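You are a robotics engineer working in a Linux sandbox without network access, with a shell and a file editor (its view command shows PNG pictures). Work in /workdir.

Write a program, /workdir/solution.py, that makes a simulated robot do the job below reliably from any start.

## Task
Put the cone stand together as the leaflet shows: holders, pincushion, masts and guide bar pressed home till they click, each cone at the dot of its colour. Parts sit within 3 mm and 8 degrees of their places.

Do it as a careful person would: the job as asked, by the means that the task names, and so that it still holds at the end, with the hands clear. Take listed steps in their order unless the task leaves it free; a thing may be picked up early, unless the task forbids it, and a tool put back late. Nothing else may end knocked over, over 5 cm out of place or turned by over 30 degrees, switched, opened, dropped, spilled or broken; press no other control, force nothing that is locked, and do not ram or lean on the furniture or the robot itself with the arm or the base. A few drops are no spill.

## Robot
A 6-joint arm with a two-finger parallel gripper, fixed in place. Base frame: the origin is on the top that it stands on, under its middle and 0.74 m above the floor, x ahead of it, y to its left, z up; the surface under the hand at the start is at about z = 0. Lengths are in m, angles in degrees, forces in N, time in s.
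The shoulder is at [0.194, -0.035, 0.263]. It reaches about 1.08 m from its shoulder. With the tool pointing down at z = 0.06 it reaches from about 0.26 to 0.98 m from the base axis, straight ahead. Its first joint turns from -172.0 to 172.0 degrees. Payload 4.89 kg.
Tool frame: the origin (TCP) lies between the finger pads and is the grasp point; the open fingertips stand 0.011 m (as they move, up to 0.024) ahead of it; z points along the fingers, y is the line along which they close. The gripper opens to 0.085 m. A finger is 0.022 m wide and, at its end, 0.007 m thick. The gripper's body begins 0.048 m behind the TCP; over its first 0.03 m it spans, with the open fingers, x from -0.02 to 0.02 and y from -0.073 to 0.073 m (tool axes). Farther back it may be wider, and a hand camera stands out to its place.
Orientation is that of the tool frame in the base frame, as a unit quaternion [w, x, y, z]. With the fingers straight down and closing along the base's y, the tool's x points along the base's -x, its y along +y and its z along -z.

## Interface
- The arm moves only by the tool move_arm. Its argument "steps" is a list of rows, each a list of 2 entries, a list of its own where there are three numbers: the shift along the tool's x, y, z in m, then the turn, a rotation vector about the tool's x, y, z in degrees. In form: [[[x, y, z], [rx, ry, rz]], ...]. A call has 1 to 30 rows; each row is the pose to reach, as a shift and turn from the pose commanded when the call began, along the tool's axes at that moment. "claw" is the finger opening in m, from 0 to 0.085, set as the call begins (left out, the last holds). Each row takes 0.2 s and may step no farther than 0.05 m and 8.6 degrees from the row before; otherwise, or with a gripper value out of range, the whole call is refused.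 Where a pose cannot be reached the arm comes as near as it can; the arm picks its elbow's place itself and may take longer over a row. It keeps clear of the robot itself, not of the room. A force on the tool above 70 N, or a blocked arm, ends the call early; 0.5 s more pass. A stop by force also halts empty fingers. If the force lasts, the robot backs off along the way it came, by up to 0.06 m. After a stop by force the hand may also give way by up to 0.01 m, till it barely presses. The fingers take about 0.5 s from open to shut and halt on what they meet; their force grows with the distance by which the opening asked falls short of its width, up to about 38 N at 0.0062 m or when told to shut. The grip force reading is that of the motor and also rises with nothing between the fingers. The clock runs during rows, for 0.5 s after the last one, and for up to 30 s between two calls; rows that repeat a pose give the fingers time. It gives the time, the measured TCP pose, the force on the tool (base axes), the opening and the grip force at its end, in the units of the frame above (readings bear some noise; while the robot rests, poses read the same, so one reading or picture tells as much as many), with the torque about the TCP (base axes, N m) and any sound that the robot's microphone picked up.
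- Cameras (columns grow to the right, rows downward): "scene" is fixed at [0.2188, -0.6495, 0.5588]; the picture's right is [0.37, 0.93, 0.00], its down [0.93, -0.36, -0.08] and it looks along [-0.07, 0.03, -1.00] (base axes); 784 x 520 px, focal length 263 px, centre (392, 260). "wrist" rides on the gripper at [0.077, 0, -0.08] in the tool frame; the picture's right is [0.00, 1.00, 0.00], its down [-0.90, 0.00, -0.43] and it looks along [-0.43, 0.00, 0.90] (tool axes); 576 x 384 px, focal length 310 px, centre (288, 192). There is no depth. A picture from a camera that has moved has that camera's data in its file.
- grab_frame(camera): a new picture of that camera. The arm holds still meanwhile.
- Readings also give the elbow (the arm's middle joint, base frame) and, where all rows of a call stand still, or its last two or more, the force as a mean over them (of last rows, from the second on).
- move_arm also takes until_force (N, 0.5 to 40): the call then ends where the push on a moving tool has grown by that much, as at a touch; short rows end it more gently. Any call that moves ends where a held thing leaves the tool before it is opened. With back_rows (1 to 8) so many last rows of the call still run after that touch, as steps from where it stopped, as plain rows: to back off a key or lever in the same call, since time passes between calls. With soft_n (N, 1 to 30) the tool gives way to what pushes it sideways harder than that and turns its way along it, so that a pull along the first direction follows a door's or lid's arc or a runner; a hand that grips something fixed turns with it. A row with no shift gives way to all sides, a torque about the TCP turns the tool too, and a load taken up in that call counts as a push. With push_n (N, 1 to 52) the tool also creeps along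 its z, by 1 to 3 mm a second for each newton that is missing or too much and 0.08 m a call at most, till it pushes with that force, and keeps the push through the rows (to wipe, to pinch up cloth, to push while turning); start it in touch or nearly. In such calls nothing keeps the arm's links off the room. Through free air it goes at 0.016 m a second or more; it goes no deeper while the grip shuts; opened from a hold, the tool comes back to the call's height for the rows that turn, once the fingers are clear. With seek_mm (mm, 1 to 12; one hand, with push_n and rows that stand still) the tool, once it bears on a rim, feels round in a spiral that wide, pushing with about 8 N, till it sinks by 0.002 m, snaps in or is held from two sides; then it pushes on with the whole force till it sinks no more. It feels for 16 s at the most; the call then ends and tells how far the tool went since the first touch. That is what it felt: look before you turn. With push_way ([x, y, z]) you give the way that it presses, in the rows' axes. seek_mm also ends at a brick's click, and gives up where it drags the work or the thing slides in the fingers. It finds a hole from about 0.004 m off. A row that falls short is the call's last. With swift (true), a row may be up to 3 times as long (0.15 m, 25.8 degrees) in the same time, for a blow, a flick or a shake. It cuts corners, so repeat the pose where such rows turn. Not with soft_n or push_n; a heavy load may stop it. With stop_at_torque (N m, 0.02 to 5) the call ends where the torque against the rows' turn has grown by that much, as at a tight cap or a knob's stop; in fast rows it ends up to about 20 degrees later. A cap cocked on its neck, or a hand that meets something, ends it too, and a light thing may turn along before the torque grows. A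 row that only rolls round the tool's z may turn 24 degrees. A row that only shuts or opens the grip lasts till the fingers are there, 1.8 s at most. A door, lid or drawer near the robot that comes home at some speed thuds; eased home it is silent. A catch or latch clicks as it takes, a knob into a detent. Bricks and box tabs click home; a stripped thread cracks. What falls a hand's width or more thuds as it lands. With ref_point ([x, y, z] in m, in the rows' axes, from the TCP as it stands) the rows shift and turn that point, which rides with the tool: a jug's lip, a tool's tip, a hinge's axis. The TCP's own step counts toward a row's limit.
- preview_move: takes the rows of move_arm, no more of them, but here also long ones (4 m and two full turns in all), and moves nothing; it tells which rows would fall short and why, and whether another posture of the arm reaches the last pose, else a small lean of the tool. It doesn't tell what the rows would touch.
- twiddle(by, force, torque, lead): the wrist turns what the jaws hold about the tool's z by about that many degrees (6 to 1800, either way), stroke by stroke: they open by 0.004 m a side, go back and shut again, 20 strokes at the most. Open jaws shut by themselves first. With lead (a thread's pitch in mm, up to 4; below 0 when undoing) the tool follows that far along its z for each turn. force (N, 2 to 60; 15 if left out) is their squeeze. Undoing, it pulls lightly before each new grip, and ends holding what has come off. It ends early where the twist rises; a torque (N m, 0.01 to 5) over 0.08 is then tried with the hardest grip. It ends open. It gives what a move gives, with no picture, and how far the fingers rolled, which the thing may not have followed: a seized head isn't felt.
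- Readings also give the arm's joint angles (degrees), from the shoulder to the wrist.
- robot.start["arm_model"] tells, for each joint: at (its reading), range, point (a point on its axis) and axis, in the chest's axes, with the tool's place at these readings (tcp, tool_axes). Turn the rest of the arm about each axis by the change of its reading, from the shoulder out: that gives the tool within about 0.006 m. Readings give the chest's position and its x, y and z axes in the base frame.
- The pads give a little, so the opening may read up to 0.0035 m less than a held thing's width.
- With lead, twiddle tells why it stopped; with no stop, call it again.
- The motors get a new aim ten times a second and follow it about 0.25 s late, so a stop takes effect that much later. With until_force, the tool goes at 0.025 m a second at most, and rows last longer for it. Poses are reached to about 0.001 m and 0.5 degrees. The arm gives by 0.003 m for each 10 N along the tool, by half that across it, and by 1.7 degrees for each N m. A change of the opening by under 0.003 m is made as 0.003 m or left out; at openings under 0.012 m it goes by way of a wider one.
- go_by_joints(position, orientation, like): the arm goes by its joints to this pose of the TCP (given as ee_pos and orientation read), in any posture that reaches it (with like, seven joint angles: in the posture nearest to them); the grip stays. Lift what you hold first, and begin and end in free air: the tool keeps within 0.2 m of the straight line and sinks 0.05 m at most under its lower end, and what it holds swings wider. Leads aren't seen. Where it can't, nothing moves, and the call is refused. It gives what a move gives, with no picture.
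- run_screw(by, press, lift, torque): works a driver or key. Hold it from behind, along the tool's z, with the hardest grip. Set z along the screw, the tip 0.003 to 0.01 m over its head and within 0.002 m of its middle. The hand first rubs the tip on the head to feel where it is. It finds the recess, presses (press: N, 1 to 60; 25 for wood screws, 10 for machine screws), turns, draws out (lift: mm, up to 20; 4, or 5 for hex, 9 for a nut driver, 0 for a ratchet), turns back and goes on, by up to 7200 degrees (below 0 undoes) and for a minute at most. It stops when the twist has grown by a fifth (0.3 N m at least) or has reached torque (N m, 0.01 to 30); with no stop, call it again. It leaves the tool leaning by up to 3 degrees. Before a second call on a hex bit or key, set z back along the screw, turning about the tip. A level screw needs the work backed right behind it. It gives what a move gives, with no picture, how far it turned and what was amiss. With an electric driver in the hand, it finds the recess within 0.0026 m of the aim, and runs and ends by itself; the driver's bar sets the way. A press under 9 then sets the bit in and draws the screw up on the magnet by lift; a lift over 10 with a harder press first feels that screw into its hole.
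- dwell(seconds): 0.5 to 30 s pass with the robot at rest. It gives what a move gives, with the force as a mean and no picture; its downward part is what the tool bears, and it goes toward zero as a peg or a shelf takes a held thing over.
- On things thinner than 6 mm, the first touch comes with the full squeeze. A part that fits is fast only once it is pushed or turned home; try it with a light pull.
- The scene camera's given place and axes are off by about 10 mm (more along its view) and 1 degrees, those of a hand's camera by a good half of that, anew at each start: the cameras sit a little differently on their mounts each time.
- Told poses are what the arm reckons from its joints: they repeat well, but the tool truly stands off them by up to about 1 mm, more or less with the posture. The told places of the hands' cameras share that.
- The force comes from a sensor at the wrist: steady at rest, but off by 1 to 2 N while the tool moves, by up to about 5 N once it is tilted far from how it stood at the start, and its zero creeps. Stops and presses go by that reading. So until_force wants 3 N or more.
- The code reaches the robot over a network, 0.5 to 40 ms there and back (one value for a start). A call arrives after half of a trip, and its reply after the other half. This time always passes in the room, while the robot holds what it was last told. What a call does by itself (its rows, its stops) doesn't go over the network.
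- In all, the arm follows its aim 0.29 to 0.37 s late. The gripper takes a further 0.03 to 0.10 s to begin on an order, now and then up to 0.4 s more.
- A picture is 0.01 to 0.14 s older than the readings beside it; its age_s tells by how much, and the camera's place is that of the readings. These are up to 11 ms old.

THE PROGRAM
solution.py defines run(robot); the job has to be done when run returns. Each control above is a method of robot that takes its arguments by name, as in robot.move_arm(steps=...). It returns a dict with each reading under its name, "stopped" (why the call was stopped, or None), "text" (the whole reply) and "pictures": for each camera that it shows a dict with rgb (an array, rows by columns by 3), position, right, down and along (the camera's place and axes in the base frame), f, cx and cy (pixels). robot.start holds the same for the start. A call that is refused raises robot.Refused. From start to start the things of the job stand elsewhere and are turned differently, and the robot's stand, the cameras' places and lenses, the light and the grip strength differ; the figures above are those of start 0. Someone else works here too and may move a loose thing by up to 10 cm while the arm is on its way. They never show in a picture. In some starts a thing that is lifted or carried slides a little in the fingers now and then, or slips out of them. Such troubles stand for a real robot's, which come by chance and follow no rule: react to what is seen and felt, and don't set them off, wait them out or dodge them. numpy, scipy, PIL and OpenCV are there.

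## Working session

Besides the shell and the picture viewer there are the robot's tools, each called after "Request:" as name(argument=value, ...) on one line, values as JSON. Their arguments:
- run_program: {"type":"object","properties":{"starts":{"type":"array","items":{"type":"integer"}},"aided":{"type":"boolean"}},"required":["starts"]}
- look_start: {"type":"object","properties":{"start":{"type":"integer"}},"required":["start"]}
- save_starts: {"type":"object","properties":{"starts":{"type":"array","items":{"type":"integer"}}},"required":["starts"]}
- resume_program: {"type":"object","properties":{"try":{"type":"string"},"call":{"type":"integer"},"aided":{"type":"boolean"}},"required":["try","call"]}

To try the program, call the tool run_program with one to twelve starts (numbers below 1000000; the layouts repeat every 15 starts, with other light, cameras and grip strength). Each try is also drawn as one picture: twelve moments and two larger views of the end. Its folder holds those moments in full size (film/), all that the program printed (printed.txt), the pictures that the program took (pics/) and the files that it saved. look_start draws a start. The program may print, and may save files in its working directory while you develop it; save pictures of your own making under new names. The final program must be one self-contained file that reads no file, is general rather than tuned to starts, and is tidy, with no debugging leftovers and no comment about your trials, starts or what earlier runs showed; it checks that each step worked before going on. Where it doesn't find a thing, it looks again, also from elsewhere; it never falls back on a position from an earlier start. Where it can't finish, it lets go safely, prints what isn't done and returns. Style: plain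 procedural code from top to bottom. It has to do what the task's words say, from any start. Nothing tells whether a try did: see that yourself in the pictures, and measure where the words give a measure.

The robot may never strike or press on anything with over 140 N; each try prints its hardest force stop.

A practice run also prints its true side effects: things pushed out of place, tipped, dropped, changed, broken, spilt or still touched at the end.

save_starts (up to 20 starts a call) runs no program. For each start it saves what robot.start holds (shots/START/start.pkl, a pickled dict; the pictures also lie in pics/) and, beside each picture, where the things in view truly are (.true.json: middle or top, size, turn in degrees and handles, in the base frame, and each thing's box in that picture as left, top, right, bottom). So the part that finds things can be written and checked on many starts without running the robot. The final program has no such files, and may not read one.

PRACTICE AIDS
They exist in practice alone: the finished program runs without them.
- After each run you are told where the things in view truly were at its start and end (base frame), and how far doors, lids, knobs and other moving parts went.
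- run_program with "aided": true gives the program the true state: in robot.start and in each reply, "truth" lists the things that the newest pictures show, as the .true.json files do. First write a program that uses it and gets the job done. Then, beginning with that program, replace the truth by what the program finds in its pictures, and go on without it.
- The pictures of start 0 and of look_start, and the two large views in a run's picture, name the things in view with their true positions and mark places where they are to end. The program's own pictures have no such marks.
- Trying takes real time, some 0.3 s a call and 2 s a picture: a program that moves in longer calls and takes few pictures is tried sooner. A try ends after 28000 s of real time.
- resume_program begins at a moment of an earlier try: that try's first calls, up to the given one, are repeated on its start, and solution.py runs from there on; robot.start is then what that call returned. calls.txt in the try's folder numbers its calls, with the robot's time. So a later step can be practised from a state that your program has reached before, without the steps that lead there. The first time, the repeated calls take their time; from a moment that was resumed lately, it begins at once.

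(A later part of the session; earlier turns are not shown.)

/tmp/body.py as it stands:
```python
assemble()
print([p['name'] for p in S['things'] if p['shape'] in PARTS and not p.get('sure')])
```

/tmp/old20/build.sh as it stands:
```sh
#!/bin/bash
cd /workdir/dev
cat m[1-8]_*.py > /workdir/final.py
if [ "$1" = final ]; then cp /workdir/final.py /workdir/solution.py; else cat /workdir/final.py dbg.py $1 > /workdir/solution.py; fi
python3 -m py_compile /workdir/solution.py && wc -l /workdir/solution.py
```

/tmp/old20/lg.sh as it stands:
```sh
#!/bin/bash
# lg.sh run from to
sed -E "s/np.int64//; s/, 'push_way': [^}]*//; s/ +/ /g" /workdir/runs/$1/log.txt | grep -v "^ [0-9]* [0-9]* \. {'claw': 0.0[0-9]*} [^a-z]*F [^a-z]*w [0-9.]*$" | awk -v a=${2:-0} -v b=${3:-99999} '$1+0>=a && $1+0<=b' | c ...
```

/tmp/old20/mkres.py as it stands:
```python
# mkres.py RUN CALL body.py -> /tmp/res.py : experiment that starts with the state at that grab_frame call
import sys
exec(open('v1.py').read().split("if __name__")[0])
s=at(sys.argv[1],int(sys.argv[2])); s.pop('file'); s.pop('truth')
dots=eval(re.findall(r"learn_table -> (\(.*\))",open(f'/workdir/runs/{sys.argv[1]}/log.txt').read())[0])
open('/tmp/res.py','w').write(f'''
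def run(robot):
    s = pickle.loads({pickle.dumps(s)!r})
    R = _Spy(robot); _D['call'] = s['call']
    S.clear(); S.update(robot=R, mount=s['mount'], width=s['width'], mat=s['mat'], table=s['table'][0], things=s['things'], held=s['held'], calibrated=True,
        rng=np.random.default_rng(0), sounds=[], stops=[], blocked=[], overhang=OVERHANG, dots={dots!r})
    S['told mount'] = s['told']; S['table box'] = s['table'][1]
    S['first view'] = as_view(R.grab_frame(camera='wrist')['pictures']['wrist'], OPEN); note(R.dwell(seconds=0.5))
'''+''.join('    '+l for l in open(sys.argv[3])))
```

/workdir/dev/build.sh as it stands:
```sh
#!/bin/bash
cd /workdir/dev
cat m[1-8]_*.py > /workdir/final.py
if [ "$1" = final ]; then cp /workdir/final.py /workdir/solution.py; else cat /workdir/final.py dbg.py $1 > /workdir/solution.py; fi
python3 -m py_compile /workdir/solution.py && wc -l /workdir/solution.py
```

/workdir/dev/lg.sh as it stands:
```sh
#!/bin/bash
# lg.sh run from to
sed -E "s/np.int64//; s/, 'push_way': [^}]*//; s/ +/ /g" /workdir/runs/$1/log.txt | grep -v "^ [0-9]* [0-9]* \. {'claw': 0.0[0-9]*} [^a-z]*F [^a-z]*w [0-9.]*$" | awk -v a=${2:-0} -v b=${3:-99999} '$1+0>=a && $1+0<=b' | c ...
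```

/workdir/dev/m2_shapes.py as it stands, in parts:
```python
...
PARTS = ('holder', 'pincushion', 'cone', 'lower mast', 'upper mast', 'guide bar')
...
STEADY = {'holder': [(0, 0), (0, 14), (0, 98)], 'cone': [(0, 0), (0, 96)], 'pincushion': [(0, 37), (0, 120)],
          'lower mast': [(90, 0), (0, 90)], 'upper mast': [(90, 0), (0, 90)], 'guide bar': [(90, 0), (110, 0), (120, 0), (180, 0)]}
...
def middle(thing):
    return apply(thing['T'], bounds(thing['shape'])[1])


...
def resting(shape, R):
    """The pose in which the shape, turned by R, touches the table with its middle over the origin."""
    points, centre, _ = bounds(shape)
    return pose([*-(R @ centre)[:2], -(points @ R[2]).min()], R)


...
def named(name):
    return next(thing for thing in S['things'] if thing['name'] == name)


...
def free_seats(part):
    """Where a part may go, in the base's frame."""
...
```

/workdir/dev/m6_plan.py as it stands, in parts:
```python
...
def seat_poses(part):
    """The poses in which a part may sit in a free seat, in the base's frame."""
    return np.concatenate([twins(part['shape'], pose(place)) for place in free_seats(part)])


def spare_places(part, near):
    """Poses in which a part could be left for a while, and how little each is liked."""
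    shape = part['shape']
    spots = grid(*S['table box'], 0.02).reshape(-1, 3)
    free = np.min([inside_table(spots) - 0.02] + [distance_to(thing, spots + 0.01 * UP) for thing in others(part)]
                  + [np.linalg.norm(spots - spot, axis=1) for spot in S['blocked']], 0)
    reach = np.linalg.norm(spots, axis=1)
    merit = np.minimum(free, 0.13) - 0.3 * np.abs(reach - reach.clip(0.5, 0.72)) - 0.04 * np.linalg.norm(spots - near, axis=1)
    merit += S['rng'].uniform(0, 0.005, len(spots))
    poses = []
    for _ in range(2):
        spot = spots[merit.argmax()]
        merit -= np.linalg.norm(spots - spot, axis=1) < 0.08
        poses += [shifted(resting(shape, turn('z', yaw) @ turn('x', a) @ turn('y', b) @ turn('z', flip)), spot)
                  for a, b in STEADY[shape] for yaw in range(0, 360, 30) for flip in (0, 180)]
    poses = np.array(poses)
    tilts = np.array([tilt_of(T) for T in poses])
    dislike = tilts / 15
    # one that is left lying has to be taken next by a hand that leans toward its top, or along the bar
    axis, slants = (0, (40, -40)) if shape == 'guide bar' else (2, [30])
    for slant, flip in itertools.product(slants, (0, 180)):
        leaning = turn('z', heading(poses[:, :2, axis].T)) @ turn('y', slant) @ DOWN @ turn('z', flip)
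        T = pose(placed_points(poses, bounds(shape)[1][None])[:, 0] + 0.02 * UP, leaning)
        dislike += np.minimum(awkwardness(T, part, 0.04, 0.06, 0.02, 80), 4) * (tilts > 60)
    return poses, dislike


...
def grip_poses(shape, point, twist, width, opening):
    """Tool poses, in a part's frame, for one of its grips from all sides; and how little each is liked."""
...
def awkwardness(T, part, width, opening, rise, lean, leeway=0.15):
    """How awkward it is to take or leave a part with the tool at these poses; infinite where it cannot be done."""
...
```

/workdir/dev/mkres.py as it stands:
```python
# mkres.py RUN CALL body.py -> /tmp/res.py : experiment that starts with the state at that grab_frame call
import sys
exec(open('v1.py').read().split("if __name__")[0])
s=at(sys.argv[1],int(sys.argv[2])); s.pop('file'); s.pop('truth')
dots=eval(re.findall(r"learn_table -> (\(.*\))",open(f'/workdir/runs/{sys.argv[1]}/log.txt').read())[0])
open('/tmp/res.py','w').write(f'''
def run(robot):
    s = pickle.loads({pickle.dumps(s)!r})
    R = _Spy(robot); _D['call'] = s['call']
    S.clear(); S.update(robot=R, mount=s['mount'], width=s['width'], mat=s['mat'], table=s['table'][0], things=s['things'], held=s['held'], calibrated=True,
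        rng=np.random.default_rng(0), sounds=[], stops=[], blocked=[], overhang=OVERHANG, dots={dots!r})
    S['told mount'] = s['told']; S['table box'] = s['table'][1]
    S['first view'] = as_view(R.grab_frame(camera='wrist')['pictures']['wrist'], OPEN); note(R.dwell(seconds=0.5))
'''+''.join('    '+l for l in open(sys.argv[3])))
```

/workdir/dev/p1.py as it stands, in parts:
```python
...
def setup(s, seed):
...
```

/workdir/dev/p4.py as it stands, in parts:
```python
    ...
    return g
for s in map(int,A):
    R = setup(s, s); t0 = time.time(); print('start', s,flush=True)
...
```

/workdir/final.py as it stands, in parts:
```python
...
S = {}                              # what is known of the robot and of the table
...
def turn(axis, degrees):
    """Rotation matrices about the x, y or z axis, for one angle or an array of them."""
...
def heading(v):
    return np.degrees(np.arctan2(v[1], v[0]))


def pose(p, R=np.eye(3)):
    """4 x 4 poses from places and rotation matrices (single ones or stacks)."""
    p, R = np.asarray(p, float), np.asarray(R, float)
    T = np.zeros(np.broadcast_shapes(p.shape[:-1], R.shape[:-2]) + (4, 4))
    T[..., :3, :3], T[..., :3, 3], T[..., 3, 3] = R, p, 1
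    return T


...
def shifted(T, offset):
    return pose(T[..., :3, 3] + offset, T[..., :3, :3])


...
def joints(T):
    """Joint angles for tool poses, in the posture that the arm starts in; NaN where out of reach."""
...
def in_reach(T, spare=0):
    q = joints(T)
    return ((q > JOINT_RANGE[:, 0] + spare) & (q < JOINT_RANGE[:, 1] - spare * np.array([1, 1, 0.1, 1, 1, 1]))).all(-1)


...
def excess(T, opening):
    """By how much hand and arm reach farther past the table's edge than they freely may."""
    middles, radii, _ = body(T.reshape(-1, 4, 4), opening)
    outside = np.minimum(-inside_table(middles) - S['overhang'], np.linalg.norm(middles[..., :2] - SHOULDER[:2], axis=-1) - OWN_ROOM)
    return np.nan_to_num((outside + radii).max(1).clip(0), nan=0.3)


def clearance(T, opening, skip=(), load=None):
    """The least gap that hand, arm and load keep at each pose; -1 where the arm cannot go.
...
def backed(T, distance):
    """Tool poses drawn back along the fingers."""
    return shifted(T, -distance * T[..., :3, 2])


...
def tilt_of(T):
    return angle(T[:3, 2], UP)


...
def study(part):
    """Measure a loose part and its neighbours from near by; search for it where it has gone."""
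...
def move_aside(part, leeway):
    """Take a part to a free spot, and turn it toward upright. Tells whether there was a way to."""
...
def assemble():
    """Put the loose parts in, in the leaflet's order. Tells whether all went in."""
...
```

```bash
cd /workdir/dev; (FALL=180 timeout 560 python3 -u p4.py 0 1 2 3 4 5 6 > /tmp/a.txt 2>&1 & FALL=180 timeout 560 python3 -u p4.py 7 8 9 10 11 12 13 14 > /tmp/b.txt 2>&1; wait); cat /tmp/a.txt /tmp/b.txt | grep -E "start|left|way|Trying|guide" | grep -v "grip guide" | cut -c1-130 | head -90
```

```text
start 0
   guide bar   t180 pick 20 roll  0 gap 26.1 ex 0 at [-0. -2.  5.] op 8 -> 40 gap 9.3 ex 0 tilt 119
   guide bar   t119 pick 36 roll 29 gap  5.3 ex 0 at [70. -1. 15.] op 3 -> 90 gap 8.3 ex 6 tilt 0
   left [] calls 85 rows 719 worst 47 (1, [0.05, -0.55, 0.3], [-105.0, 9.0, 102.0, 112.0, 90.0, -105.0]) 23 s
start 1
Trying again: the guide bar could not be gripped where it was.
Trying again: the guide bar could not be gripped where it was.
Trying again: the guide bar could not be gripped where it was.
Trying again: the guide bar could not be gripped where it was.
Trying again: the guide bar could not be gripped where it was.
start 7
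   guide bar   t180 pick 40 roll  0 gap 21.4 ex 0 at [-0. -4.  4.] op 8 -> 30 gap 6.1 ex 0 tilt 110
   guide bar   t110 pick 44 roll 20 gap  4.9 ex 0 at [-66.   3.  15.] op 3 -> 90 gap 21.0 ex 0 tilt 0
   left [] calls 51 rows 439 worst 35 (28, [0.24, -0.51, 0.22], [-103.0, 28.0, 95.0, 75.0, 50.0, -151.0]) 17 s
start 8
   guide bar   t180 pick 40 roll  0 gap 21.4 ex 0 at [-0. -4.  4.] op 8 -> 30 gap 6.1 ex 0 tilt 110
   guide bar   t110 pick 28 roll 19 gap  5.1 ex 0 at [-68.   1.  15.] op 8 -> 90 gap 21.3 ex 0 tilt 0
   left [] calls 65 rows 607 worst 1 (15, [0.51, -0.07, 0.11], [-26.0, 15.0, 131.0, 146.0, 90.0, -12.0]) 18 s
start 9
   guide bar   t180 pick 40 roll  0 gap 21.4 ex 0 at [-0. -4.  4.] op 8 -> 30 gap 6.1 ex 0 tilt 110
   guide bar   t110 pick 28 roll 20 gap  5.1 ex 0 at [-68.   1.  15.] op 8 -> 90 gap 21.3 ex 0 tilt 0
   left [] calls 70 rows 665 worst 1 (43, [0.46, -0.05, 0.12], [-22.0, 20.0, 155.0, 208.0, 97.0, 6.0]) 17 s
start 10
   guide bar   t180 pick 40 roll  0 gap 21.4 ex 0 at [-0. -4.  4.] op 8 -> 20 gap 14.7 ex 0 tilt 119
   guide bar   t119 pick 30 roll 29 gap  7.4 ex 0 at [69. -2. 15.] op 8 -> 90 gap 31.1 ex 0 tilt 0
   left [] calls 52 rows 505 worst 2 (7, [0.52, -0.2, 0.22], [-26.0, 15.0, 114.0, 126.0, 120.0, -85.0]) 15 s
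start 11
   guide bar   t180 pick 40 roll  0 gap 21.4 ex 0 at [-0. -4.  4.] op 8 -> 30 gap 6.1 ex 0 tilt 110
   guide bar   t110 pick 28 roll 19 gap  5.1 ex 0 at [70.  1. 15.] op 8 -> 90 gap 48.7 ex 0 tilt 0
   left [] calls 66 rows 591 worst 68 (1, [0.51, -0.1, 0.35], [-29.0, -5.0, 109.0, 104.0, 90.0, -29.0]) 15 s
start 12
   guide bar   t180 pick 40 roll  0 gap 21.4 ex 0 at [-0. -4.  4.] op 8 -> 30 gap 6.1 ex 0 tilt 110
   guide bar   t110 pick 20 roll 20 gap 12.4 ex 0 at [69. -2. 15.] op 8 -> 90 gap 31.1 ex 0 tilt 0
   left [] calls 69 rows 677 worst 0  17 s
start 13
   guide bar   t180 pick 40 roll  0 gap 19.0 ex 0 at [-0. -4.  4.] op 8 -> 30 gap 6.1 ex 0 tilt 110
   guide bar   t110 pick 20 roll 20 gap 12.4 ex 0 at [69.  2. 15.] op 8 -> 90 gap 47.5 ex 0 tilt 0
   left [] calls 55 rows 473 worst 0  14 s
start 14
   guide bar   t180 pick 20 roll  0 gap 26.1 ex 0 at [-0. -2.  5.] op 8 -> 40 gap 9.3 ex 0 tilt 119
   guide bar   t119 pick 10 roll  0 gap 25.5 ex 0 at [-0. -3.  3.] op 8 -> 20 gap 11.8 ex 0 tilt 110
   guide bar   t110 pick 28 roll 20 gap  4.5 ex 0 at [69. -0. 15.] op 3 -> 90 gap 25.1 ex 0 tilt 0
   left [] calls 63 rows 541 worst 5 (8, [0.48, -0.04, 0.25], [-42.0, -15.0, 142.0, 137.0, 62.0, -66.0]) 18 s
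```

```bash
cd /workdir/dev; python3 - <<'E'
s=open('p4.py').read()
s=s.replace("for s in map(int,A):","""_pd=put_down
def put_down(part):
    _pd(part); T=part['T']
    if part['shape']=='guide bar' and 95<tilt_of(T)<130:
        R=min((T[:3,:3]@turn('x',a*(tilt_of(T)-90)) for a in (1,-1)),key=lambda R:abs(R[2,2])); part['T']=shifted(resting('guide bar',R),middle(part)*[1,1,0])
for s in map(int,A):""")
open('p4.py','w').write(s)
E
grep -A14 "start 1" /tmp/a.txt | cut -c1-150; sed -n 70,100p p1.py
```

```text
start 1
   lower mast  t 90 pick 30 roll  0 gap 13.9 ex 0 at [ 0.  3. 67.] op 8 -> 60 gap 52.3 ex 0 tilt 0
   upper mast  t 90 pick 20 roll  0 gap  6.0 ex 0 at [-4.  0. 49.] op 8 -> 70 gap 39.7 ex 0 tilt 0
   grip guide bar False 0 2.1s
   grip guide bar True 0 7.4s
   grip guide bar False 0 2.3s
   grip guide bar True 0 7.4s
   grip guide bar False 0 2.2s
   grip guide bar True 0 7.5s
   grip guide bar False 0 2.2s
   grip guide bar False 0.05 2.3s
   grip guide bar False 0.15 2.5s
Trying again: the guide bar could not be gripped where it was.
   grip guide bar False 0 2.2s
   grip guide bar True 0 7.1s
def line_up(part):
    seat, home = _line_up(part); S['stop'] = home[2, 3] + (0.028 if part['shape'] == 'holder' else 0.001); return seat, home
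def press(part, since): S['sounds'].append('snap')
check_base = lambda: None
def put_down(*a):
    S['down'] = 1; _put_down(*a)
VERB = False
if __name__ == '__main__':
  for s in [int(a) for a in sys.argv[1:]] or range(15):
    R = setup(s, s); t0 = time.time(); print('start', s)
    assemble(); stand_clear()
    print('   left', [p['name'] for p in loose_parts()], 'calls', R.calls, 'rows', R.rows, 'worst excess %.0f' % (1000 * R.worst), '%.0f s' % (time.time() - t0))
```

```bash
cd /workdir/dev; cat > sub.py <<'E'
def sub(f,a,b):
    s=open(f).read(); assert s.count(a)==1,(f,a,s.count(a)); open(f,'w').write(s.replace(a,b))
E
python3 - <<'E'
from sub import sub
sub('m6_plan.py',"dislike = tilts / 15\n","dislike = tilts / 15 + 10 * (tilts > 150)\n")
E
(FALL=180 timeout 560 python3 -u p4.py 0 2 3 4 5 1 > /tmp/a.txt 2>&1 & FALL=180 timeout 560 python3 -u p4.py 7 8 9 10 11 12 13 14 6 > /tmp/b.txt 2>&1; wait); cat /tmp/a.txt /tmp/b.txt | grep -E "start|left|way|Trying|guide" | grep -v "grip guide" | cut -c1-110 | head -90
```

```text
start 0
   guide bar   t180 pick 20 roll  0 gap 26.1 ex 0 at [-0. -2.  5.] op 8 -> 40 gap 9.3 ex 0 tilt 119
   guide bar   t 90 pick 30 roll  0 gap  9.1 ex 0 at [70. -1. 15.] op 8 -> 90 gap 21.1 ex 0 tilt 0
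   left [] calls 84 rows 700 worst 47 (1, [0.05, -0.55, 0.3], [-105.0, 9.0, 102.0, 112.0, 90.0, -105.0]) 25 s
start 2
   guide bar   t180 pick 20 roll  0 gap 25.7 ex 0 at [-0. -2.  5.] op 8 -> 40 gap 9.3 ex 0 tilt 119
   guide bar   t 89 pick  0 roll  0 gap  9.5 ex 0 at [69.  4. 15.] op 8 -> 90 gap 29.1 ex 0 tilt 0
   left [] calls 85 rows 694 worst 37 (1, [0.05, -0.59, 0.25], [-104.0, 17.0, 100.0, 117.0, 90.0, -104.0]) 23 
start 3
   guide bar   t180 pick 40 roll  0 gap 21.4 ex 0 at [-0. -4.  4.] op 8 -> 30 gap 6.1 ex 0 tilt 110
   guide bar   t 90 pick  0 roll  0 gap  9.5 ex 0 at [69.  4. 15.] op 8 -> 90 gap 47.5 ex 0 tilt 0
   left [] calls 54 rows 485 worst 147 (1, [-0.08, -0.77, 0.33], [-110.0, 41.0, 50.0, 91.0, 90.0, -110.0]) 14 
start 4
   guide bar   t180 pick 40 roll  0 gap 21.4 ex 0 at [-0. -4.  4.] op 8 -> 30 gap 6.1 ex 0 tilt 110
   guide bar   t 89 pick  0 roll  0 gap  9.5 ex 0 at [69. -4. 15.] op 8 -> 90 gap 29.1 ex 0 tilt 0
   left [] calls 65 rows 600 worst 16 (1, [0.14, -0.43, 0.31], [-98.0, -8.0, 118.0, 110.0, 90.0, -98.0]) 18 s
start 5
   guide bar   t180 pick 20 roll  0 gap 26.1 ex 0 at [-0. -2.  5.] op 8 -> 40 gap 9.3 ex 0 tilt 119
   guide bar   t 90 pick  0 roll  0 gap  9.5 ex 0 at [69. -4. 15.] op 8 -> 90 gap 29.1 ex 0 tilt 0
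   left [] calls 94 rows 735 worst 50 (1, [0.03, -0.62, 0.35], [-105.0, 17.0, 84.0, 102.0, 90.0, -105.0]) 26 s
start 1
   guide bar   t180 pick 20 roll  0 gap 26.1 ex 0 at [-0. -2.  5.] op 8 -> 40 gap 9.3 ex 0 tilt 119
   guide bar   t 90 pick 10 roll  0 gap  5.8 ex 0 at [-70.   4.  15.] op 8 -> 90 gap 43.1 ex 5 tilt 0
   left [] calls 52 rows 432 worst 35 (52, [0.55, 0.1, 0.21], [-12.0, 55.0, 65.0, 30.0, 74.0, 90.0]) 16 s
start 7
   guide bar   t180 pick 40 roll  0 gap 21.4 ex 0 at [-0. -4.  4.] op 8 -> 30 gap 6.1 ex 0 tilt 110
   guide bar   t 89 pick 40 roll  0 gap  9.5 ex 0 at [-66.   3.  15.] op 8 -> 90 gap 21.0 ex 0 tilt 0
   left [] calls 51 rows 438 worst 35 (28, [0.24, -0.51, 0.22], [-103.0, 28.0, 95.0, 75.0, 50.0, -151.0]) 18 s
start 8
   guide bar   t180 pick 40 roll  0 gap 21.4 ex 0 at [-0. -4.  4.] op 8 -> 30 gap 6.1 ex 0 tilt 110
   guide bar   t 90 pick 20 roll  0 gap 12.8 ex 0 at [-68.   1.  15.] op 8 -> 90 gap 21.3 ex 0 tilt 0
   left [] calls 65 rows 614 worst 1 (15, [0.51, -0.07, 0.11], [-26.0, 15.0, 131.0, 146.0, 90.0, -12.0]) 20 s
start 9
   guide bar   t180 pick 40 roll  0 gap 21.4 ex 0 at [-0. -4.  4.] op 8 -> 30 gap 6.1 ex 0 tilt 110
   guide bar   t 90 pick 20 roll  0 gap 12.8 ex 0 at [-68.   1.  15.] op 8 -> 90 gap 21.3 ex 0 tilt 0
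   left [] calls 70 rows 669 worst 1 (43, [0.46, -0.05, 0.12], [-22.0, 20.0, 155.0, 208.0, 97.0, 6.0]) 18 s
start 10
   guide bar   t180 pick 40 roll  0 gap 21.4 ex 0 at [-0. -4.  4.] op 8 -> 20 gap 14.7 ex 0 tilt 119
   guide bar   t 90 pick  0 roll  0 gap  9.5 ex 0 at [69.  4. 15.] op 8 -> 90 gap 29.1 ex 0 tilt 0
   left [] calls 51 rows 489 worst 2 (7, [0.52, -0.2, 0.22], [-26.0, 15.0, 114.0, 126.0, 120.0, -85.0]) 17 s
start 11
   guide bar   t180 pick 40 roll  0 gap 21.4 ex 0 at [-0. -4.  4.] op 8 -> 30 gap 6.1 ex 0 tilt 110
   guide bar   t 90 pick  0 roll  0 gap  9.5 ex 0 at [69. -4. 15.] op 8 -> 90 gap 47.5 ex 0 tilt 0
   left [] calls 65 rows 573 worst 68 (1, [0.51, -0.1, 0.35], [-29.0, -5.0, 109.0, 104.0, 90.0, -29.0]) 17 s
start 12
   guide bar   t180 pick 40 roll  0 gap 21.4 ex 0 at [-0. -4.  4.] op 8 -> 30 gap 6.1 ex 0 tilt 110
   guide bar   t 90 pick  0 roll  0 gap  9.5 ex 0 at [69.  4. 15.] op 8 -> 90 gap 29.1 ex 0 tilt 0
   left [] calls 68 rows 662 worst 0  18 s
start 13
   guide bar   t180 pick 40 roll  0 gap 19.0 ex 0 at [-0. -4.  4.] op 8 -> 30 gap 6.1 ex 0 tilt 110
   guide bar   t 90 pick  0 roll  0 gap  9.5 ex 0 at [69. -4. 15.] op 8 -> 90 gap 47.5 ex 0 tilt 0
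   left [] calls 54 rows 459 worst 0  15 s
start 14
   guide bar   t180 pick 20 roll  0 gap 26.1 ex 0 at [-0. -2.  5.] op 8 -> 40 gap 9.3 ex 0 tilt 119
   guide bar   t 90 pick 20 roll  0 gap  9.0 ex 0 at [69. -0. 15.] op 8 -> 90 gap 25.1 ex 0 tilt 0
   left [] calls 55 rows 529 worst 5 (8, [0.48, -0.04, 0.25], [-42.0, -15.0, 142.0, 137.0, 62.0, -66.0]) 17 s
start 6
   guide bar   t180 pick 40 roll  0 gap 21.4 ex 0 at [-0. -4.  4.] op 8 -> 30 gap 6.1 ex 0 tilt 110
   guide bar   t 90 pick 20 roll  0 gap  9.0 ex 0 at [-0. -0.  0.] op 8 ->  0 gap 26.1 ex 0 tilt 110
   guide bar   t 90 pick 20 roll  0 gap  9.0 ex 0 at [-0. -0.  0.] op 8 ->  0 gap 26.1 ex 0 tilt 110
Trying again: the guide bar could not be gripped where it was.
   guide bar   t 90 pick 20 roll  0 gap  9.0 ex 0 at [-0. -0.  0.] op 8 ->  0 gap 26.1 ex 0 tilt 110
Trying again: the guide bar could not be gripped where it was.
   guide bar   t 90 pick 20 roll  0 gap  9.0 ex 0 at [-0. -0.  0.] op 8 ->  0 gap 26.1 ex 0 tilt 110
Trying again: the guide bar could not be gripped where it was.
   guide bar   t 90 pick  0 roll  0 gap 20.5 ex 0 at [-69.  -2.  15.] op 8 -> 20 gap 4.4 ex 0 tilt 110
Trying again: the guide bar could not be gripped where it was.
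   guide bar   t 90 pick  0 roll  0 gap 20.5 ex 0 at [69.  2. 15.] op 8 -> 20 gap 4.4 ex 0 tilt 110
Trying again: the guide bar could not be gripped where it was.
```

```bash
cd /workdir/dev; cat > /tmp/t.py <<'E'
import sys; sys.path.insert(0,'/workdir/dev')
exec(open('p1.py').read().split("if __name__")[0])
for s in range(15):
    R=setup(s,s)
    for t in S['things']:
        if t['shape'] in PARTS[:5]: t['seat']=pose(free_seats(t)[0]); t['T']=named('base')['T']@t['seat']
    part=named('guide bar'); goals=named('base')['T']@seat_poses(part)
    n=[]
    for x in (0.069,-0.069):
        G,c=grip_poses('guide bar',(x,0,0.015),('x',90),0.0055,0.0215)
        T=(goals[:,None]@G).reshape(-1,4,4)
        n.append((len(T),int(in_reach(T,2).sum()),int(np.isfinite(awkwardness(T,part,0.0055,0.0155,0.025,91)).sum())))
        if s==6:
            seen=set()
            for t in T:
                k=(round(heading(t[:3,2])),round(t[2,1]))
                if k in seen: continue
                seen.add(k)
                if in_reach(t): print(x,t[:3,3],k,joints(t).round(),clearance(t,0.0155,[part]),clearance(backed(t,0.07),0.0155,[part]),excess(backed(t,0.07),0.0155))
    print(s,named('base')['T'][:2,3],round(heading(named('base')['T'][:3,0])),n, named('leaflet')['T'][:2,3])
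E
python3 /tmp/t.py | cut -c1-150
```

```text
0 [ 0.222 -0.48 ] -69 [(500, 202, 32), (264, 139, 37)] [-0.024 -0.456]
1 [0.47  0.228] -128 [(500, 284, 82), (264, 144, 132)] [0.407 0.555]
2 [ 0.312 -0.48 ] -40 [(500, 174, 24), (264, 145, 97)] [-0.015 -0.48 ]
3 [ 0.334 -0.473] 142 [(500, 128, 8), (264, 160, 57)] [-0.016 -0.514]
4 [ 0.334 -0.475] 10 [(500, 292, 62), (264, 132, 116)] [-0.012 -0.522]
5 [ 0.305 -0.457] 32 [(500, 286, 166), (264, 132, 132)] [-0.017 -0.496]
0.069 [ 0.257 -0.543  0.208] (-38, 1) [-109.   56.  121.  267.   19.   90.] [-0.048] [-1.] [0.145]
0.069 [ 0.257 -0.543  0.208] (-38, -1) [-109.   56.  121.  267.   19.  -90.] [-0.048] [-1.] [0.145]
0.069 [ 0.254 -0.553  0.208] (2, 1) [-109.   40.   96.   46.   21.  -90.] [-0.007] [-0.031] [0.153]
0.069 [ 0.254 -0.553  0.208] (2, -1) [-109.   40.   96.   46.   21.   90.] [-0.007] [-0.031] [0.153]
0.069 [ 0.254 -0.555  0.208] (12, 1) [-107.   44.   87.   41.   29.  -90.] [-0.006] [-0.037] [0.132]
0.069 [ 0.254 -0.555  0.208] (12, -1) [-107.   44.   87.   41.   29.   90.] [-0.006] [-0.037] [0.132]
0.069 [ 0.255 -0.558  0.208] (22, 1) [-105.   49.   78.   37.   37.  -90.] [-0.003] [-0.024] [0.101]
0.069 [ 0.255 -0.558  0.208] (22, -1) [-105.   49.   78.   37.   37.   90.] [-0.003] [-0.024] [0.101]
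0.069 [ 0.256 -0.56   0.208] (32, 1) [-102.   54.   68.   32.   44.  -90.] [-0.007] [0.007] [0.061]
0.069 [ 0.256 -0.56   0.208] (32, -1) [-102.   54.   68.   32.   44.   90.] [-0.007] [0.007] [0.061]
0.069 [ 0.257 -0.562  0.208] (42, 1) [-99.  58.  59.  27.  51. -90.] [0.01] [0.019] [0.035]
0.069 [ 0.257 -0.562  0.208] (42, -1) [-99.  58.  59.  27.  51.  90.] [0.01] [0.019] [0.035]
0.069 [ 0.259 -0.564  0.208] (52, 1) [-96.  63.  48.  22.  58. -90.] [0.045] [0.03] [0.008]
0.069 [ 0.259 -0.564  0.208] (52, -1) [-96.  63.  48.  22.  58.  90.] [0.045] [0.03] [0.008]
0.069 [ 0.261 -0.565  0.208] (62, 1) [-93.  69.  38.  16.  65. -90.] [0.044] [-1.] [0.3]
0.069 [ 0.261 -0.565  0.208] (62, -1) [-93.  69.  38.  16.  65.  90.] [0.044] [-1.] [0.3]
0.069 [ 0.263 -0.566  0.208] (72, 1) [-90.  74.  26.  10.  72. -90.] [0.044] [-1.] [0.3]
0.069 [ 0.263 -0.566  0.208] (72, -1) [-90.  74.  26.  10.  72.  90.] [0.044] [-1.] [0.3]
0.069 [ 0.398 -0.486  0.208] (152, 1) [-57.  77.  20.   7. 119. -90.] [-1.] [-1.] [0.3]
0.069 [ 0.398 -0.486  0.208] (152, -1) [-57.  77.  20.   7. 119.  90.] [-1.] [-1.] [0.3]
0.069 [ 0.399 -0.484  0.208] (162, 1) [-54.  72.  31.  13. 126. -90.] [-1.] [-1.] [0.3]
0.069 [ 0.399 -0.484  0.208] (162, -1) [-54.  72.  31.  13. 126.  90.] [-1.] [-1.] [0.3]
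0.069 [ 0.399 -0.481  0.208] (172, 1) [-52.  67.  41.  18. 134. -90.] [-1.] [-1.] [0.3]
0.069 [ 0.399 -0.481  0.208] (172, -1) [-52.  67.  41.  18. 134.  90.] [-1.] [-1.] [0.3]
0.069 [ 0.399 -0.479  0.208] (-178, 1) [-49.  62.  51.  23. 141. -90.] [0.044] [-1.] [0.036]
0.069 [ 0.399 -0.479  0.208] (-178, -1) [-49.  62.  51.  23. 141.  90.] [0.044] [-1.] [0.036]
0.069 [ 0.387 -0.465  0.208] (-98, 1) [-50.  57. 116. 263. 138.  90.] [-1.] [-1.] [0.]
0.069 [ 0.387 -0.465  0.208] (-98, -1) [-50.  57. 116. 263. 138. -90.] [-1.] [-1.] [0.]
-0.069 [ 0.381 -0.493  0.208] (72, -1) [-81.  65.  46.  20.  63.  90.] [0.016] [0.023] [0.]
-0.069 [ 0.382 -0.501  0.208] (82, 1) [-78.  71.  32.  14.  70. -90.] [0.02] [-1.] [0.3]
-0.069 [ 0.383 -0.493  0.208] (82, -1) [-78.  70.  36.  15.  70.  90.] [0.021] [-1.] [0.3]
-0.069 [ 0.385 -0.493  0.208] (92, 1) [-75.  75.  25.  10.  77. -90.] [0.027] [-1.] [0.3]
-0.069 [ 0.385 -0.493  0.208] (92, -1) [-75.  75.  25.  10.  77.  90.] [0.027] [-1.] [0.3]
-0.069 [ 0.388 -0.493  0.208] (102, 1) [-72.  81.  12.   3.  84. -90.] [0.034] [-1.] [0.3]
-0.069 [ 0.388 -0.493  0.208] (102, -1) [-72.  81.  12.   3.  84.  90.] [0.034] [-1.] [0.3]
-0.069 [ 0.279 -0.561  0.208] (142, 1) [-69.  80.  15.   5. 121. -90.] [-1.] [-1.] [0.3]
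-0.069 [ 0.279 -0.561  0.208] (142, -1) [-69.  80.  15.   5. 121.  90.] [-1.] [-1.] [0.3]
-0.069 [ 0.281 -0.559  0.208] (152, 1) [-67.  73.  29.  12. 129. -90.] [-1.] [-1.] [0.3]
-0.069 [ 0.281 -0.559  0.208] (152, -1) [-67.  73.  29.  12. 129.  90.] [-1.] [-1.] [0.3]
-0.069 [ 0.282 -0.557  0.208] (162, 1) [-64.  67.  41.  18. 136. -90.] [-1.] [-1.] [0.3]
-0.069 [ 0.289 -0.559  0.208] (162, -1) [-64.  68.  38.  17. 136.  90.] [-1.] [-1.] [0.3]
-0.069 [ 0.282 -0.554  0.208] (172, 1) [-62.  62.  51.  23. 144. -90.] [-1.] [-1.] [0.]
-0.069 [ 0.272 -0.539  0.208] (-108, -1) [-66.  57. 117. 263. 132. -90.] [-1.] [-1.] [0.]
6 [ 0.301 -0.475] -148 [(500, 174, 28), (264, 68, 1)] [-0.024 -0.456]
7 [ 0.338 -0.508] 29 [(500, 266, 30), (264, 132, 21)] [-0.012 -0.499]
8 [ 0.203 -0.47 ] 97 [(500, 268, 3), (264, 145, 36)] [-0.017 -0.478]
9 [ 0.203 -0.491] 95 [(500, 202, 8), (264, 151, 42)] [-0.024 -0.456]
10 [ 0.303 -0.422] -6 [(500, 306, 132), (264, 132, 131)] [-0.015 -0.48 ]
11 [0.427 0.245] -77 [(500, 280, 140), (264, 132, 122)] [0.407 0.555]
12 [ 0.276 -0.473] 85 [(500, 242, 32), (264, 144, 66)] [-0.024 -0.456]
13 [ 0.34 -0.44] 170 [(500, 174, 36), (264, 156, 54)] [-0.019 -0.492]
14 [ 0.312 -0.474] 175 [(500, 172, 10), (264, 128, 25)] [-0.013 -0.502]
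```

```bash
cd /workdir/dev; ./build.sh; python3 mkres.py 029_start45 444 /tmp/body.py && ./build.sh /tmp/res.py; for r in 46 53 59; do echo == $r; cat ../runs/029_start$r/printed.txt; grep -B7 -A3 -E "blocked|out of reach|cannot be left" ../runs/029_start$r/log.txt | grep -v "{'claw" | sed -E "s/ +/ /g" | cut -c1-230; done
```

```text
1796 /workdir/solution.py
1806 /workdir/solution.py
== 46
Trying again: the arm was stopped: stopped in row 6: the arm was blocked; the commanded pose is now the measured one.
The cone stand is put together.
calls 476 robot time 1048.1 cpu 113
 1 2 survey ()
 12 24 . {} [ 0.3248 -0.0381 0.3597] F [1.3 0.5 0. ] w 0.0853 stopped in row 6: the arm was blocked
 13 27 TROUBLE in survey the arm was stopped: stopped in row 6: the arm was blocked; the commanded pose is now the measured one
 14 28 survey ()
 36 76 survey ()
 43 92 survey ()
== 53
Trying again: the arm was stopped: out of reach.
The cone stand is put together.
calls 483 robot time 1124.6 cpu 119
 1 2 survey ()
 22 43 survey ()
 29 59 survey ()
 38 91 . {} [ 0.1442 -0.4026 0.5833] F [-0.1 -0.1 -0.2] w 0.0853 out of reach, approached as far as the arm can: row 17 (row 17: the arm would meet the robot's body; short by 0.013 m and 4.0 degrees)
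 39 94 TROUBLE in learn_table the arm was stopped: out of reach
 40 95 survey ()
 61 144 survey ()
 68 164 survey ()
== 59
Trying again: the pincushion cannot be left anywhere as it is held.
The cone stand is put together.
calls 470 robot time 1067.2 cpu 119
 230 553 study -> pincushion at [ 0.52 -0.142 0.019] tilt 94 err [-0.7 0.3 -0. ] tilt 94.1/95
 230 553 take pincushion tool tilt 54 at [-4. 0. 8.] open 0.054 gap 16.6 excess 0 q [-51. 43. 105. 101. 59. 25.]
 234 566 . {'until_force': 6.0} [ 0.5211 -0.1567 0.0286] F [-2. 0.8 -2.2] w 0.0543
 236 569 put_in pincushion
 236 569 TROUBLE in line_up the pincushion cannot be left anywhere as it is held
 236 569 recover 
 236 569 put_down pincushion
 238 573 check_grip shift [ 0.4 0. -0.1] turn [ 0. -1.2 -0. ] support 0.50 at [ 0.519 -0.13 0.06 ] tilt 36 err [-0.8 1. 0.6] tilt 35.8/37
```

Request:
resume_program(try="029_start45", call=444, aided=true)

```text
start 45: the program ran to its end; ended at 1086 s after 39 calls; force stops 0; side effects: none; picture: runs/033_start45/film.png
truly, at the start (base frame, m): cone stand base middle [0.222, -0.48, 0.042], turned -69.0 degrees; red overlock cone middle [0.161, -0.738, 0.058], turned 78.0 degrees; yellow overlock cone middle [0.202, -0.822, 0.058], turned 157.0 degrees; green overlock cone middle [0.049, -0.848, 0.022], turned 93.0 degrees; blue overlock cone middle [0.235, -0.717, 0.058], turned 180.0 degrees; cone holder middle [0.36, -0.831, 0.031], turned -180.0 degrees; cone holder middle [0.36, -0.699, 0.031], turned 180.0 degrees; cone holder middle [0.3, -0.857, 0.024], turned 61.0 degrees; cone holder middle [0.31, -0.746, 0.024], turned 80.0 degrees; green lower mast middle [0.247, -0.201, 0.055], turned 163.0 degrees; white upper mast middle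 [0.283, -0.087, 0.048], turned 163.0 degrees; thread guide bar middle [0.194, -0.122, 0.024], turned 73.0 degrees; pink pincushion middle [0.361, -0.174, 0.03], turned 163.0 degrees; mast board middle [0.28, -0.149, 0.01], turned 73.0 degrees
truly, at the end (base frame, m): cone stand base middle [0.221, -0.48, 0.042], turned -69.0 degrees; red overlock cone middle [0.164, -0.391, 0.071], turned 70.0 degrees; yellow overlock cone middle [0.188, -0.456, 0.071], turned 170.0 degrees; green overlock cone middle [0.213, -0.52, 0.071], turned -67.0 degrees; blue overlock cone middle [0.237, -0.584, 0.071], turned -172.0 degrees; cone holder middle [0.238, -0.584, 0.045], turned 176.0 degrees; cone holder middle [0.188, -0.455, 0.044], turned -84.0 degrees; cone holder middle [0.164, -0.391, 0.044], turned -152.0 degrees; green lower mast middle [0.266, -0.463, 0.074], turned -69.0 degrees; white upper mast middle [0.266, -0.463, 0.152], turned -69.0 degrees; thread guide bar middle [0.266, -0.463, 0.198], turned 111.0 degrees; pink pincushion middle [0.298, -0.557, 0.044], turned 156.0 degrees; cone stand leaflet middle [-0.024, -0.456, 0.133], turned 90.0 degrees; cone board middle [0.26, -0.765, 0.005], turned 90.0 degrees; mast board middle [0.279, -0.149, 0.01], turned 73.0 degrees
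[]
```

```bash
cd /workdir/dev; ./lg.sh 033_start45 0 99999 170 | head -40; cat m5_look.py
```

```text
 446 1008 . {'seconds': 0.5} [ 0.5714 -0.5998 0.181 ] F [-0.7 -1. 0.5] w 0.0851
 446 1008 advance ==== guide bar (failures 2)
 455 1025 study -> guide bar at [ 0.473 -0.607 0.008] tilt 89 err [-0.6 0.1 -1.4] tilt 88.7/90 yaw 0.5
 455 1025 take guide bar tool tilt 40 at [-66. 3. 15.] open 0.021 gap 7.4 excess 0 q [-69. 65. 50. 75. 83. 11.]
 459 1041 . {'until_force': 6.0} [ 0.4568 -0.5576 0.03 ] F [ 0.2 -1.1 0.3] w 0.0221
 462 1044 put_in guide bar
 465 1053 check_grip shift [0. 0. 0.] turn [-0. 0. -0.] support 0.12 at [ 0.266 -0.464 0.238] tilt 0 err [-1.3 0.1 -0.2] tilt 0.2/0 yaw -0.3
 465 1053 base_stayed -> True at [ 0.22 -0.48 0.042] tilt 0 err [-0.6 -0.4 -0.1] tilt 0.0/0 yaw -0.5 xy [ 220.3875 -480.4449]
 466 1055 line_up -> home [ 0.2679 -0.4085 0.2079] tilt 90
 467 1058 . {'until_force': 4.0} [ 0.2672 -0.4077 0.2148] F [-1.4 -0.4 -4. ] w 0.0059 stopped in row 11: touch
 468 1060 . {'push_n': 5.0} [ 0.2677 -0.4079 0.2095] F [-1.8 2. -2.3] w 0.0059
 469 1060 check_grip shift [0. 0. 0.] turn [-0. 0. -0.] support 0.11 at [ 0.265 -0.463 0.199] tilt 0 err [-1. 0.2 0. ] tilt 0.2/0 yaw -0.4
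 472 1064 in_place -> guide bar False support 0.05 at [ 0.265 -0.464 0.197] tilt 0 err [-0.6 -0.7 -1.6] tilt 0.0/0 yaw -0.5
 477 1074 in_place -> guide bar True support 0.55 at [ 0.265 -0.464 0.197] tilt 0 err [-0.6 -0.7 -1.6] tilt 0.0/0 yaw -0.5
 477 1074 press guide bar
 480 1081 . {'until_force': 4.0} [ 0.2656 -0.4644 0.2404] F [-0.2 -0.4 1.4] w 0.0 stopped in row 14: touch
 481 1083 . {'push_n': 10.0} [ 0.2656 -0.4643 0.2401] F [ 0.2 -0.5 11. ] w 0.0
 482 1084 . {'push_n': 17.0} [ 0.2658 -0.4646 0.239 ] F [ 0.2 0.8 15.6] w 0.0 heard: snap
 483 1086 put_in -> done


# ---------------------------------------------------------------- looking around

SURVEY_HEIGHT = 0.36


def look():
    """A new view from the hand's camera, in which a held part counts as hiding what is behind it."""
    view = as_view(S['robot'].grab_frame(camera='wrist')['pictures']['wrist'], S['width'])
    if S['held']:
        view['clear'] &= ~covered(view, [dict(S['held'], T=view['tool'] @ S['held']['grip'])], 21)
    return view


def loose_parts():
    return [thing for thing in S['things'] if thing['shape'] in PARTS and 'seat' not in thing and thing is not S['held']]


def note_table(views):
    """Take the table to be what the mat spans in these views."""
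    spots = grid([-1.3, -1.3], [1.3, 1.3], 0.01)
    like = np.array([pick_pixels(colour_map(view, 'mat'), project(view, spots), np.nan) for view in views], np.float32)
    votes = np.nansum(like, 0) / (np.isfinite(like).sum(0) + 0.01)
    mat = cv2.morphologyEx((votes > 0.5).astype(np.uint8), cv2.MORPH_OPEN, np.ones((2, 2), np.uint8))
    count, labels, stats, _ = cv2.connectedComponentsWithStats(cv2.dilate(mat, np.ones((5, 5), np.uint8)))
    if count < 2:
        raise Trouble('the table is not in sight')
    points = spots[(labels == 1 + stats[1:, cv2.CC_STAT_AREA].argmax()) & (mat > 0)][:, :2]
    S['table'], S['table box'] = ConvexHull(points).equations, np.array([points.min(0), points.max(0)])


def view_pose(target, azimuth, elevation, distance):
    """Tool poses from which the hand's camera looks at the target, along this azimuth and this far down."""
    R = turn('z', azimuth) @ turn('y', elevation + angle(S['mount'][:3, 2], UP) - 90) @ DOWN
    offset = S['mount'][:3, 3] + S['mount'][:3, 2] * distance[:, None]
    return pose(target - (R @ offset[..., None])[..., 0], R)


def would_see(T, points, thing=None):
    """Which points the hand's camera would show with the tool at T."""
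    return in_sight(dict(S['first view'], tool=T), points, thing)


def set_out():
    """From wherever the hand is, rise above all that stands on the table, to the nearest pose that leaves the arm room."""
    offsets = grid([-0.2, -0.2], [0.2, 0.2], 0.02).reshape(-1, 3)
    T = shifted(S['at'], offsets + UP * max(SURVEY_HEIGHT - S['at'][2, 3], 0))
    cramped = (0.03 - clearance(T, S['width'])).clip(0) + ~in_reach(T, 6)
    glide(T[np.argmin(np.linalg.norm(offsets, axis=1) + 10 * cramped + 0.5 * excess(T, S['width']))])


def survey(near=None, radius=1.3, most=10, earlier=()):
    """Add pictures from above to earlier ones till each place on the table, or near a point on it, is in two or three of them."""
    spots = grid(*(S['table box'] + [[-0.04], [0.04]]), 0.04).reshape(-1, 3) + 0.03 * UP
    spots = spots[(inside_table(spots) > -0.05) & (distance_to(named('robot stand'), spots) > 0.02)]
    if near is not None:
        spots = spots[np.argsort(np.linalg.norm(spots - near, axis=1))[:int(np.pi * (radius / 0.04) ** 2)]]
    rng = S['rng']
    T = view_pose(spots[rng.integers(len(spots), size=700)], rng.uniform(0, 360, 700), rng.uniform(60, 85, 700), np.full(700, 0.45))
    T[:, 2, 3] = SURVEY_HEIGHT if near is None else 0.28
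    T = T[roomy(T, 0.03)][:150]
    lens = (T @ S['mount'])[:, :3, 3]
    seen = np.array([would_see(t, spots) for t in T]).reshape(len(T), -1) * (np.linalg.norm(spots - lens[:, None], axis=2) < 0.62)
    chosen, count = [], sum((in_sight(view, spots) for view in earlier), np.zeros(len(spots)))
    while len(chosen) < min(most, len(T)) and (len(chosen) + len(earlier) < 3 or (count < 2)[seen.any(0)].mean() > 0.02):
        fresh = np.min([np.linalg.norm(lens - lens[k], axis=1) for k in chosen] + [np.full(len(T), 0.15)], 0)
        chosen.append(np.argmax(seen @ 0.3 ** count * fresh))
        count += seen[chosen[-1]]
    views = list(earlier)
    while chosen:
        k = min(chosen, key=lambda k: effort(T[k]))
        chosen.remove(k)
        if visit(T[k]):
            views.append(look())
    if not views:
        raise Trouble('there is no place to look from')
    return views


def close_views(target, points, thing, count, distance):
    """Take pictures of a thing's points from near by, each from another side."""
    azimuth, elevation, far = np.array(list(itertools.product(np.arange(0, 360, 20) + S['rng'].uniform(0, 20), (82, 66, 52), (1, 1.25, 1.6)))).T
    T = view_pose(target, azimuth, elevation, far * distance)
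    good = roomy(T, 0.02)
    T, far = T[good], far[good]
    merit = np.array([would_see(t, points, thing).mean() for t in T]) - 0.3 * far
    rays = unit((T @ S['mount'])[:, :3, 3] - target)
    views, apart, turned = [], np.full(len(T), 45.), np.full(len(T), 90.)
    while len(views) < count and (merit > -1).any():
        k = np.argmax(merit + apart / 60 + (count > 2) * turned / 200 - 0.15 * effort(T))
        merit[k] = -9
        if visit(T[k]):
            views.append(look())
            apart = np.minimum(apart, np.degrees(np.arccos((rays @ rays[k]).clip(-1, 1))))
            turned = np.minimum(turned, np.degrees(np.arccos((T[:, :3, 0] @ T[k, :3, 0]).clip(-1, 1))))
    if not views:
        raise Trouble('there is no place to look from')
    return views


def base_marks():
    return np.array([(x, DOT_Y, PLATE_TOP) for x in PIN_X] + [SLOT_SEAT, ROUND_SEAT])


def move_with_base():
    for thing in S['things']:
        if 'seat' in thing:
            thing['T'] = named('base')['T'] @ thing['seat']


def base_views(count):
    base = named('base')
    both_ways = np.vstack([base_marks(), base_marks() * [-1, -1, 1]]) + 0.002 * UP
    return close_views(apply(base['T'], PLATE_TOP * UP), apply(base['T'], base_marks() if S['calibrated'] else both_ways), base, count, 0.25)


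def measure_base(views):
    """Find the base in these views, then measure it from near by. The first time this also gives the camera's true place."""
    base, last, mount = named('base'), named('base')['T'], S['mount']
    for thing in S['things']:
        if 'seat' in thing:
            thing['T'] = None
    try:
        if locate(base, views) < 0.2:
            raise Trouble('the base is not in sight')
        if last is not None and base['T'][:3, 0] @ last[:3, 0] < 0:
            base['T'] = base['T'] @ pose([0, 0, 0], turn('z', 180))
        move_with_base()
        close, lens = (base_views(3), []) if S['calibrated'] else (base_views(6), [8, 8, 8, 1, 1, 1])
        fit(base, views + close, (25, 16, 10, 6, 4), [20, 20, 0.3, 0.01, 0.01, 8] + lens, wanted=['solids'])
        either = [dict(base, T=base['T'] @ pose([0, 0, 0], turn('z', flip))) for flip in (0, 180)]
        base['T'] = None
        base['T'] = max(either, key=lambda guess: support(guess, close, ['marks']))['T']
        move_with_base()
        fit(base, close, (5, 3, 2, 2), [5, 5, 0.3, 0.01, 0.01, 2] + lens, wanted=['marks'])
        if support(base, close, ['marks']) < (0.3 if S['calibrated'] else 0.6):
            raise Trouble('the marks on the base were not made out')
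    except Trouble:
        base['T'], S['mount'] = last, mount
        raise
    finally:
        move_with_base()
    return close


def base_stayed(views):
    """Whether the base's marks, as far as these views show them, are where they should be. If so its place is brought up to date."""
    base = named('base')
    before = base['T']
    views = [view for view in views if np.linalg.norm(camera(view)[:3, 3] - before[:3, 3]) < 0.45]
    if sum(len(edges(view, base, 3, ['marks'])[0]) for view in views) < 12:
        return True
    fit(base, views, (5, 3, 2), [1.5, 1.5, 0.1, 0.01, 0.01, 0.3], wanted=['marks'])
    sure, off = np.concatenate([edges(view, base, 3, ['marks'])[3:] for view in views], 1)
    if (sure * np.exp(-(off / 2) ** 2)).sum() < 0.25 * len(sure):
        base['T'] = before
        return False
    move_with_base()
    return True


def find_base_anew():
    return measure_base(survey(middle(named('base')), 0.25, 5))


def check_base():
    """Make sure of the base's place from near by, and give the views of it."""
    views = base_views(3)
    return views if base_stayed(views) else find_base_anew()


def dot_colours(views):
    """The colours of the base's dots, in the order of the pins."""
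    base, hues = named('base'), []
    for dot in apply(base['T'], base_marks()[:4]):
        places = [(view, np.rint(project(view, dot)).astype(int)) for view in views if in_sight(view, dot[None], base)[0]]
        if not places:
            raise Trouble('a dot on the base was not seen')
        hues.append(np.median([hue_of(view['rgb'][v - 1:v + 2, u - 1:u + 2].mean((0, 1))) for view, (u, v) in places], 0))

    def agreement(hue, colour):
        white = np.mean(COLOURS['white'][0], 1)
        return unit((hue - white)[:2]) @ unit((np.mean(COLOURS[colour][0], 1) - white)[:2])

    return max(itertools.permutations(CONE_COLOURS), key=lambda order: sum(map(agreement, hues, order)))


def find_leaflet(views):
    """Find the leaflet, which stands tall in the arm's way. Pictures that this takes are added to the views."""
    leaflet = named('leaflet')
    for _ in range(3):
        if locate(leaflet, views, count=6):
            views += close_views(middle(leaflet), apply(leaflet['T'], skin('leaflet', 0.05)), leaflet, 2, 0.48)
            if locate(leaflet, views) > 0.2:
                return
        views += survey(most=5)


def learn_table(scene):
    """Find the table, the leaflet, the base, the parts and their boards."""
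    S['mat'], S['mount'], S['calibrated'] = mat_hue([scene]), S['told mount'], False
    note_table([scene])
    set_out()
    views = survey()
    S['mat'] = mat_hue(views)
    note_table(views)
    for _ in range(2):      # the table may go on where the first picture did not show it
        views = survey(most=3, earlier=views)
        note_table(views)
    locate(named('base'), views)
    find_leaflet(views)
    close = measure_base(views)
    S['dots'], S['calibrated'] = dot_colours(close), True
    for view in views + close + [S['first view']]:
        view.update(clear=clear_of_fingers(view, OPEN), maps={})
    note_table(views + close)
    if named('leaflet')['T'] is not None:
        settle(named('leaflet'), views, (14, 10, 6))
    for count, thing in itertools.product((4, 20), loose_parts()):
        if thing['T'] is None:
            locate(thing, views + close, count=count)
    boards = [thing for thing in S['things'] if thing['name'] == 'board' and locate(thing, views)]
    masts = [middle(thing) for thing in others() if thing['shape'] in ('lower mast', 'upper mast', 'guide bar')]
    if boards and masts:
        board = min(boards, key=lambda board: np.linalg.norm(middle(board) - np.median(masts, 0)))
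        board['shape'] = 'mast board'
        settle(board, views, (10, 6, 4))


def refresh(views, place):
    """Bring the loose parts around a place up to date with new views."""
    for thing in loose_parts():
        last = thing['T']
        if last is None:
            locate(thing, views, place, 0.15, 2)
            continue
        centre = middle(thing)
        good = [view for view in views if in_sight(view, centre[None], thing)[0]]
        if len(good) > 1 and np.linalg.norm(centre - place) < 0.18 and not locate(thing, good, centre, 0.02, 1):
            if not locate(thing, views, centre, 0.13, 2):
                thing['T'] = last


def views_of(part):
    set_fingers(OPEN)
    return close_views(middle(part), apply(part['T'], skin(part['shape'], 0.02)), part, 2, 0.25 if part['shape'] == 'guide bar' else 0.2)


def study(part):
    """Measure a loose part and its neighbours from near by; search for it where it has gone."""
    for radius in (0, 0.16, 0.3, 1.3, 1.3):
        near = part.get('seen') if radius < 1 else None
        if radius and (near is not None or radius > 1):
            views = survey(near, radius, 4 if radius < 1 else 10)
            part['T'] = None
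            if not base_stayed(views):
                check_base()
            for thing in loose_parts():
                if thing['T'] is None:
                    locate(thing, views, near, radius + 0.05, 6)
        for _ in range(2):
            if part['T'] is not None:
                part['seen'] = middle(part)
                views = views_of(part)
                refresh(views, part['seen'])
                if np.linalg.norm(middle(part) - part['seen']) < 0.03:
                    if locate(part, views, middle(part), 0.02, 2) > 0.4:
                        return
                    break
    part['failures'] += 2
    raise Trouble(f"the {part['name']} cannot be found")
```

```bash
cd /workdir/dev; cat > /tmp/body2.py <<'E'
p = named('guide bar'); keep = STEADY['guide bar']; STEADY['guide bar'] = [(150, 0), (160, 0)]
study(p); print(move_aside(p, 0)); STEADY['guide bar'] = keep; p['moves'] = 0; p['failures'] = 0
assemble()
print([p['name'] for p in S['things'] if p['shape'] in PARTS and not p.get('sure')])
E
python3 mkres.py 029_start45 444 /tmp/body2.py && ./build.sh /tmp/res.py
```

```text
1808 /workdir/solution.py
```

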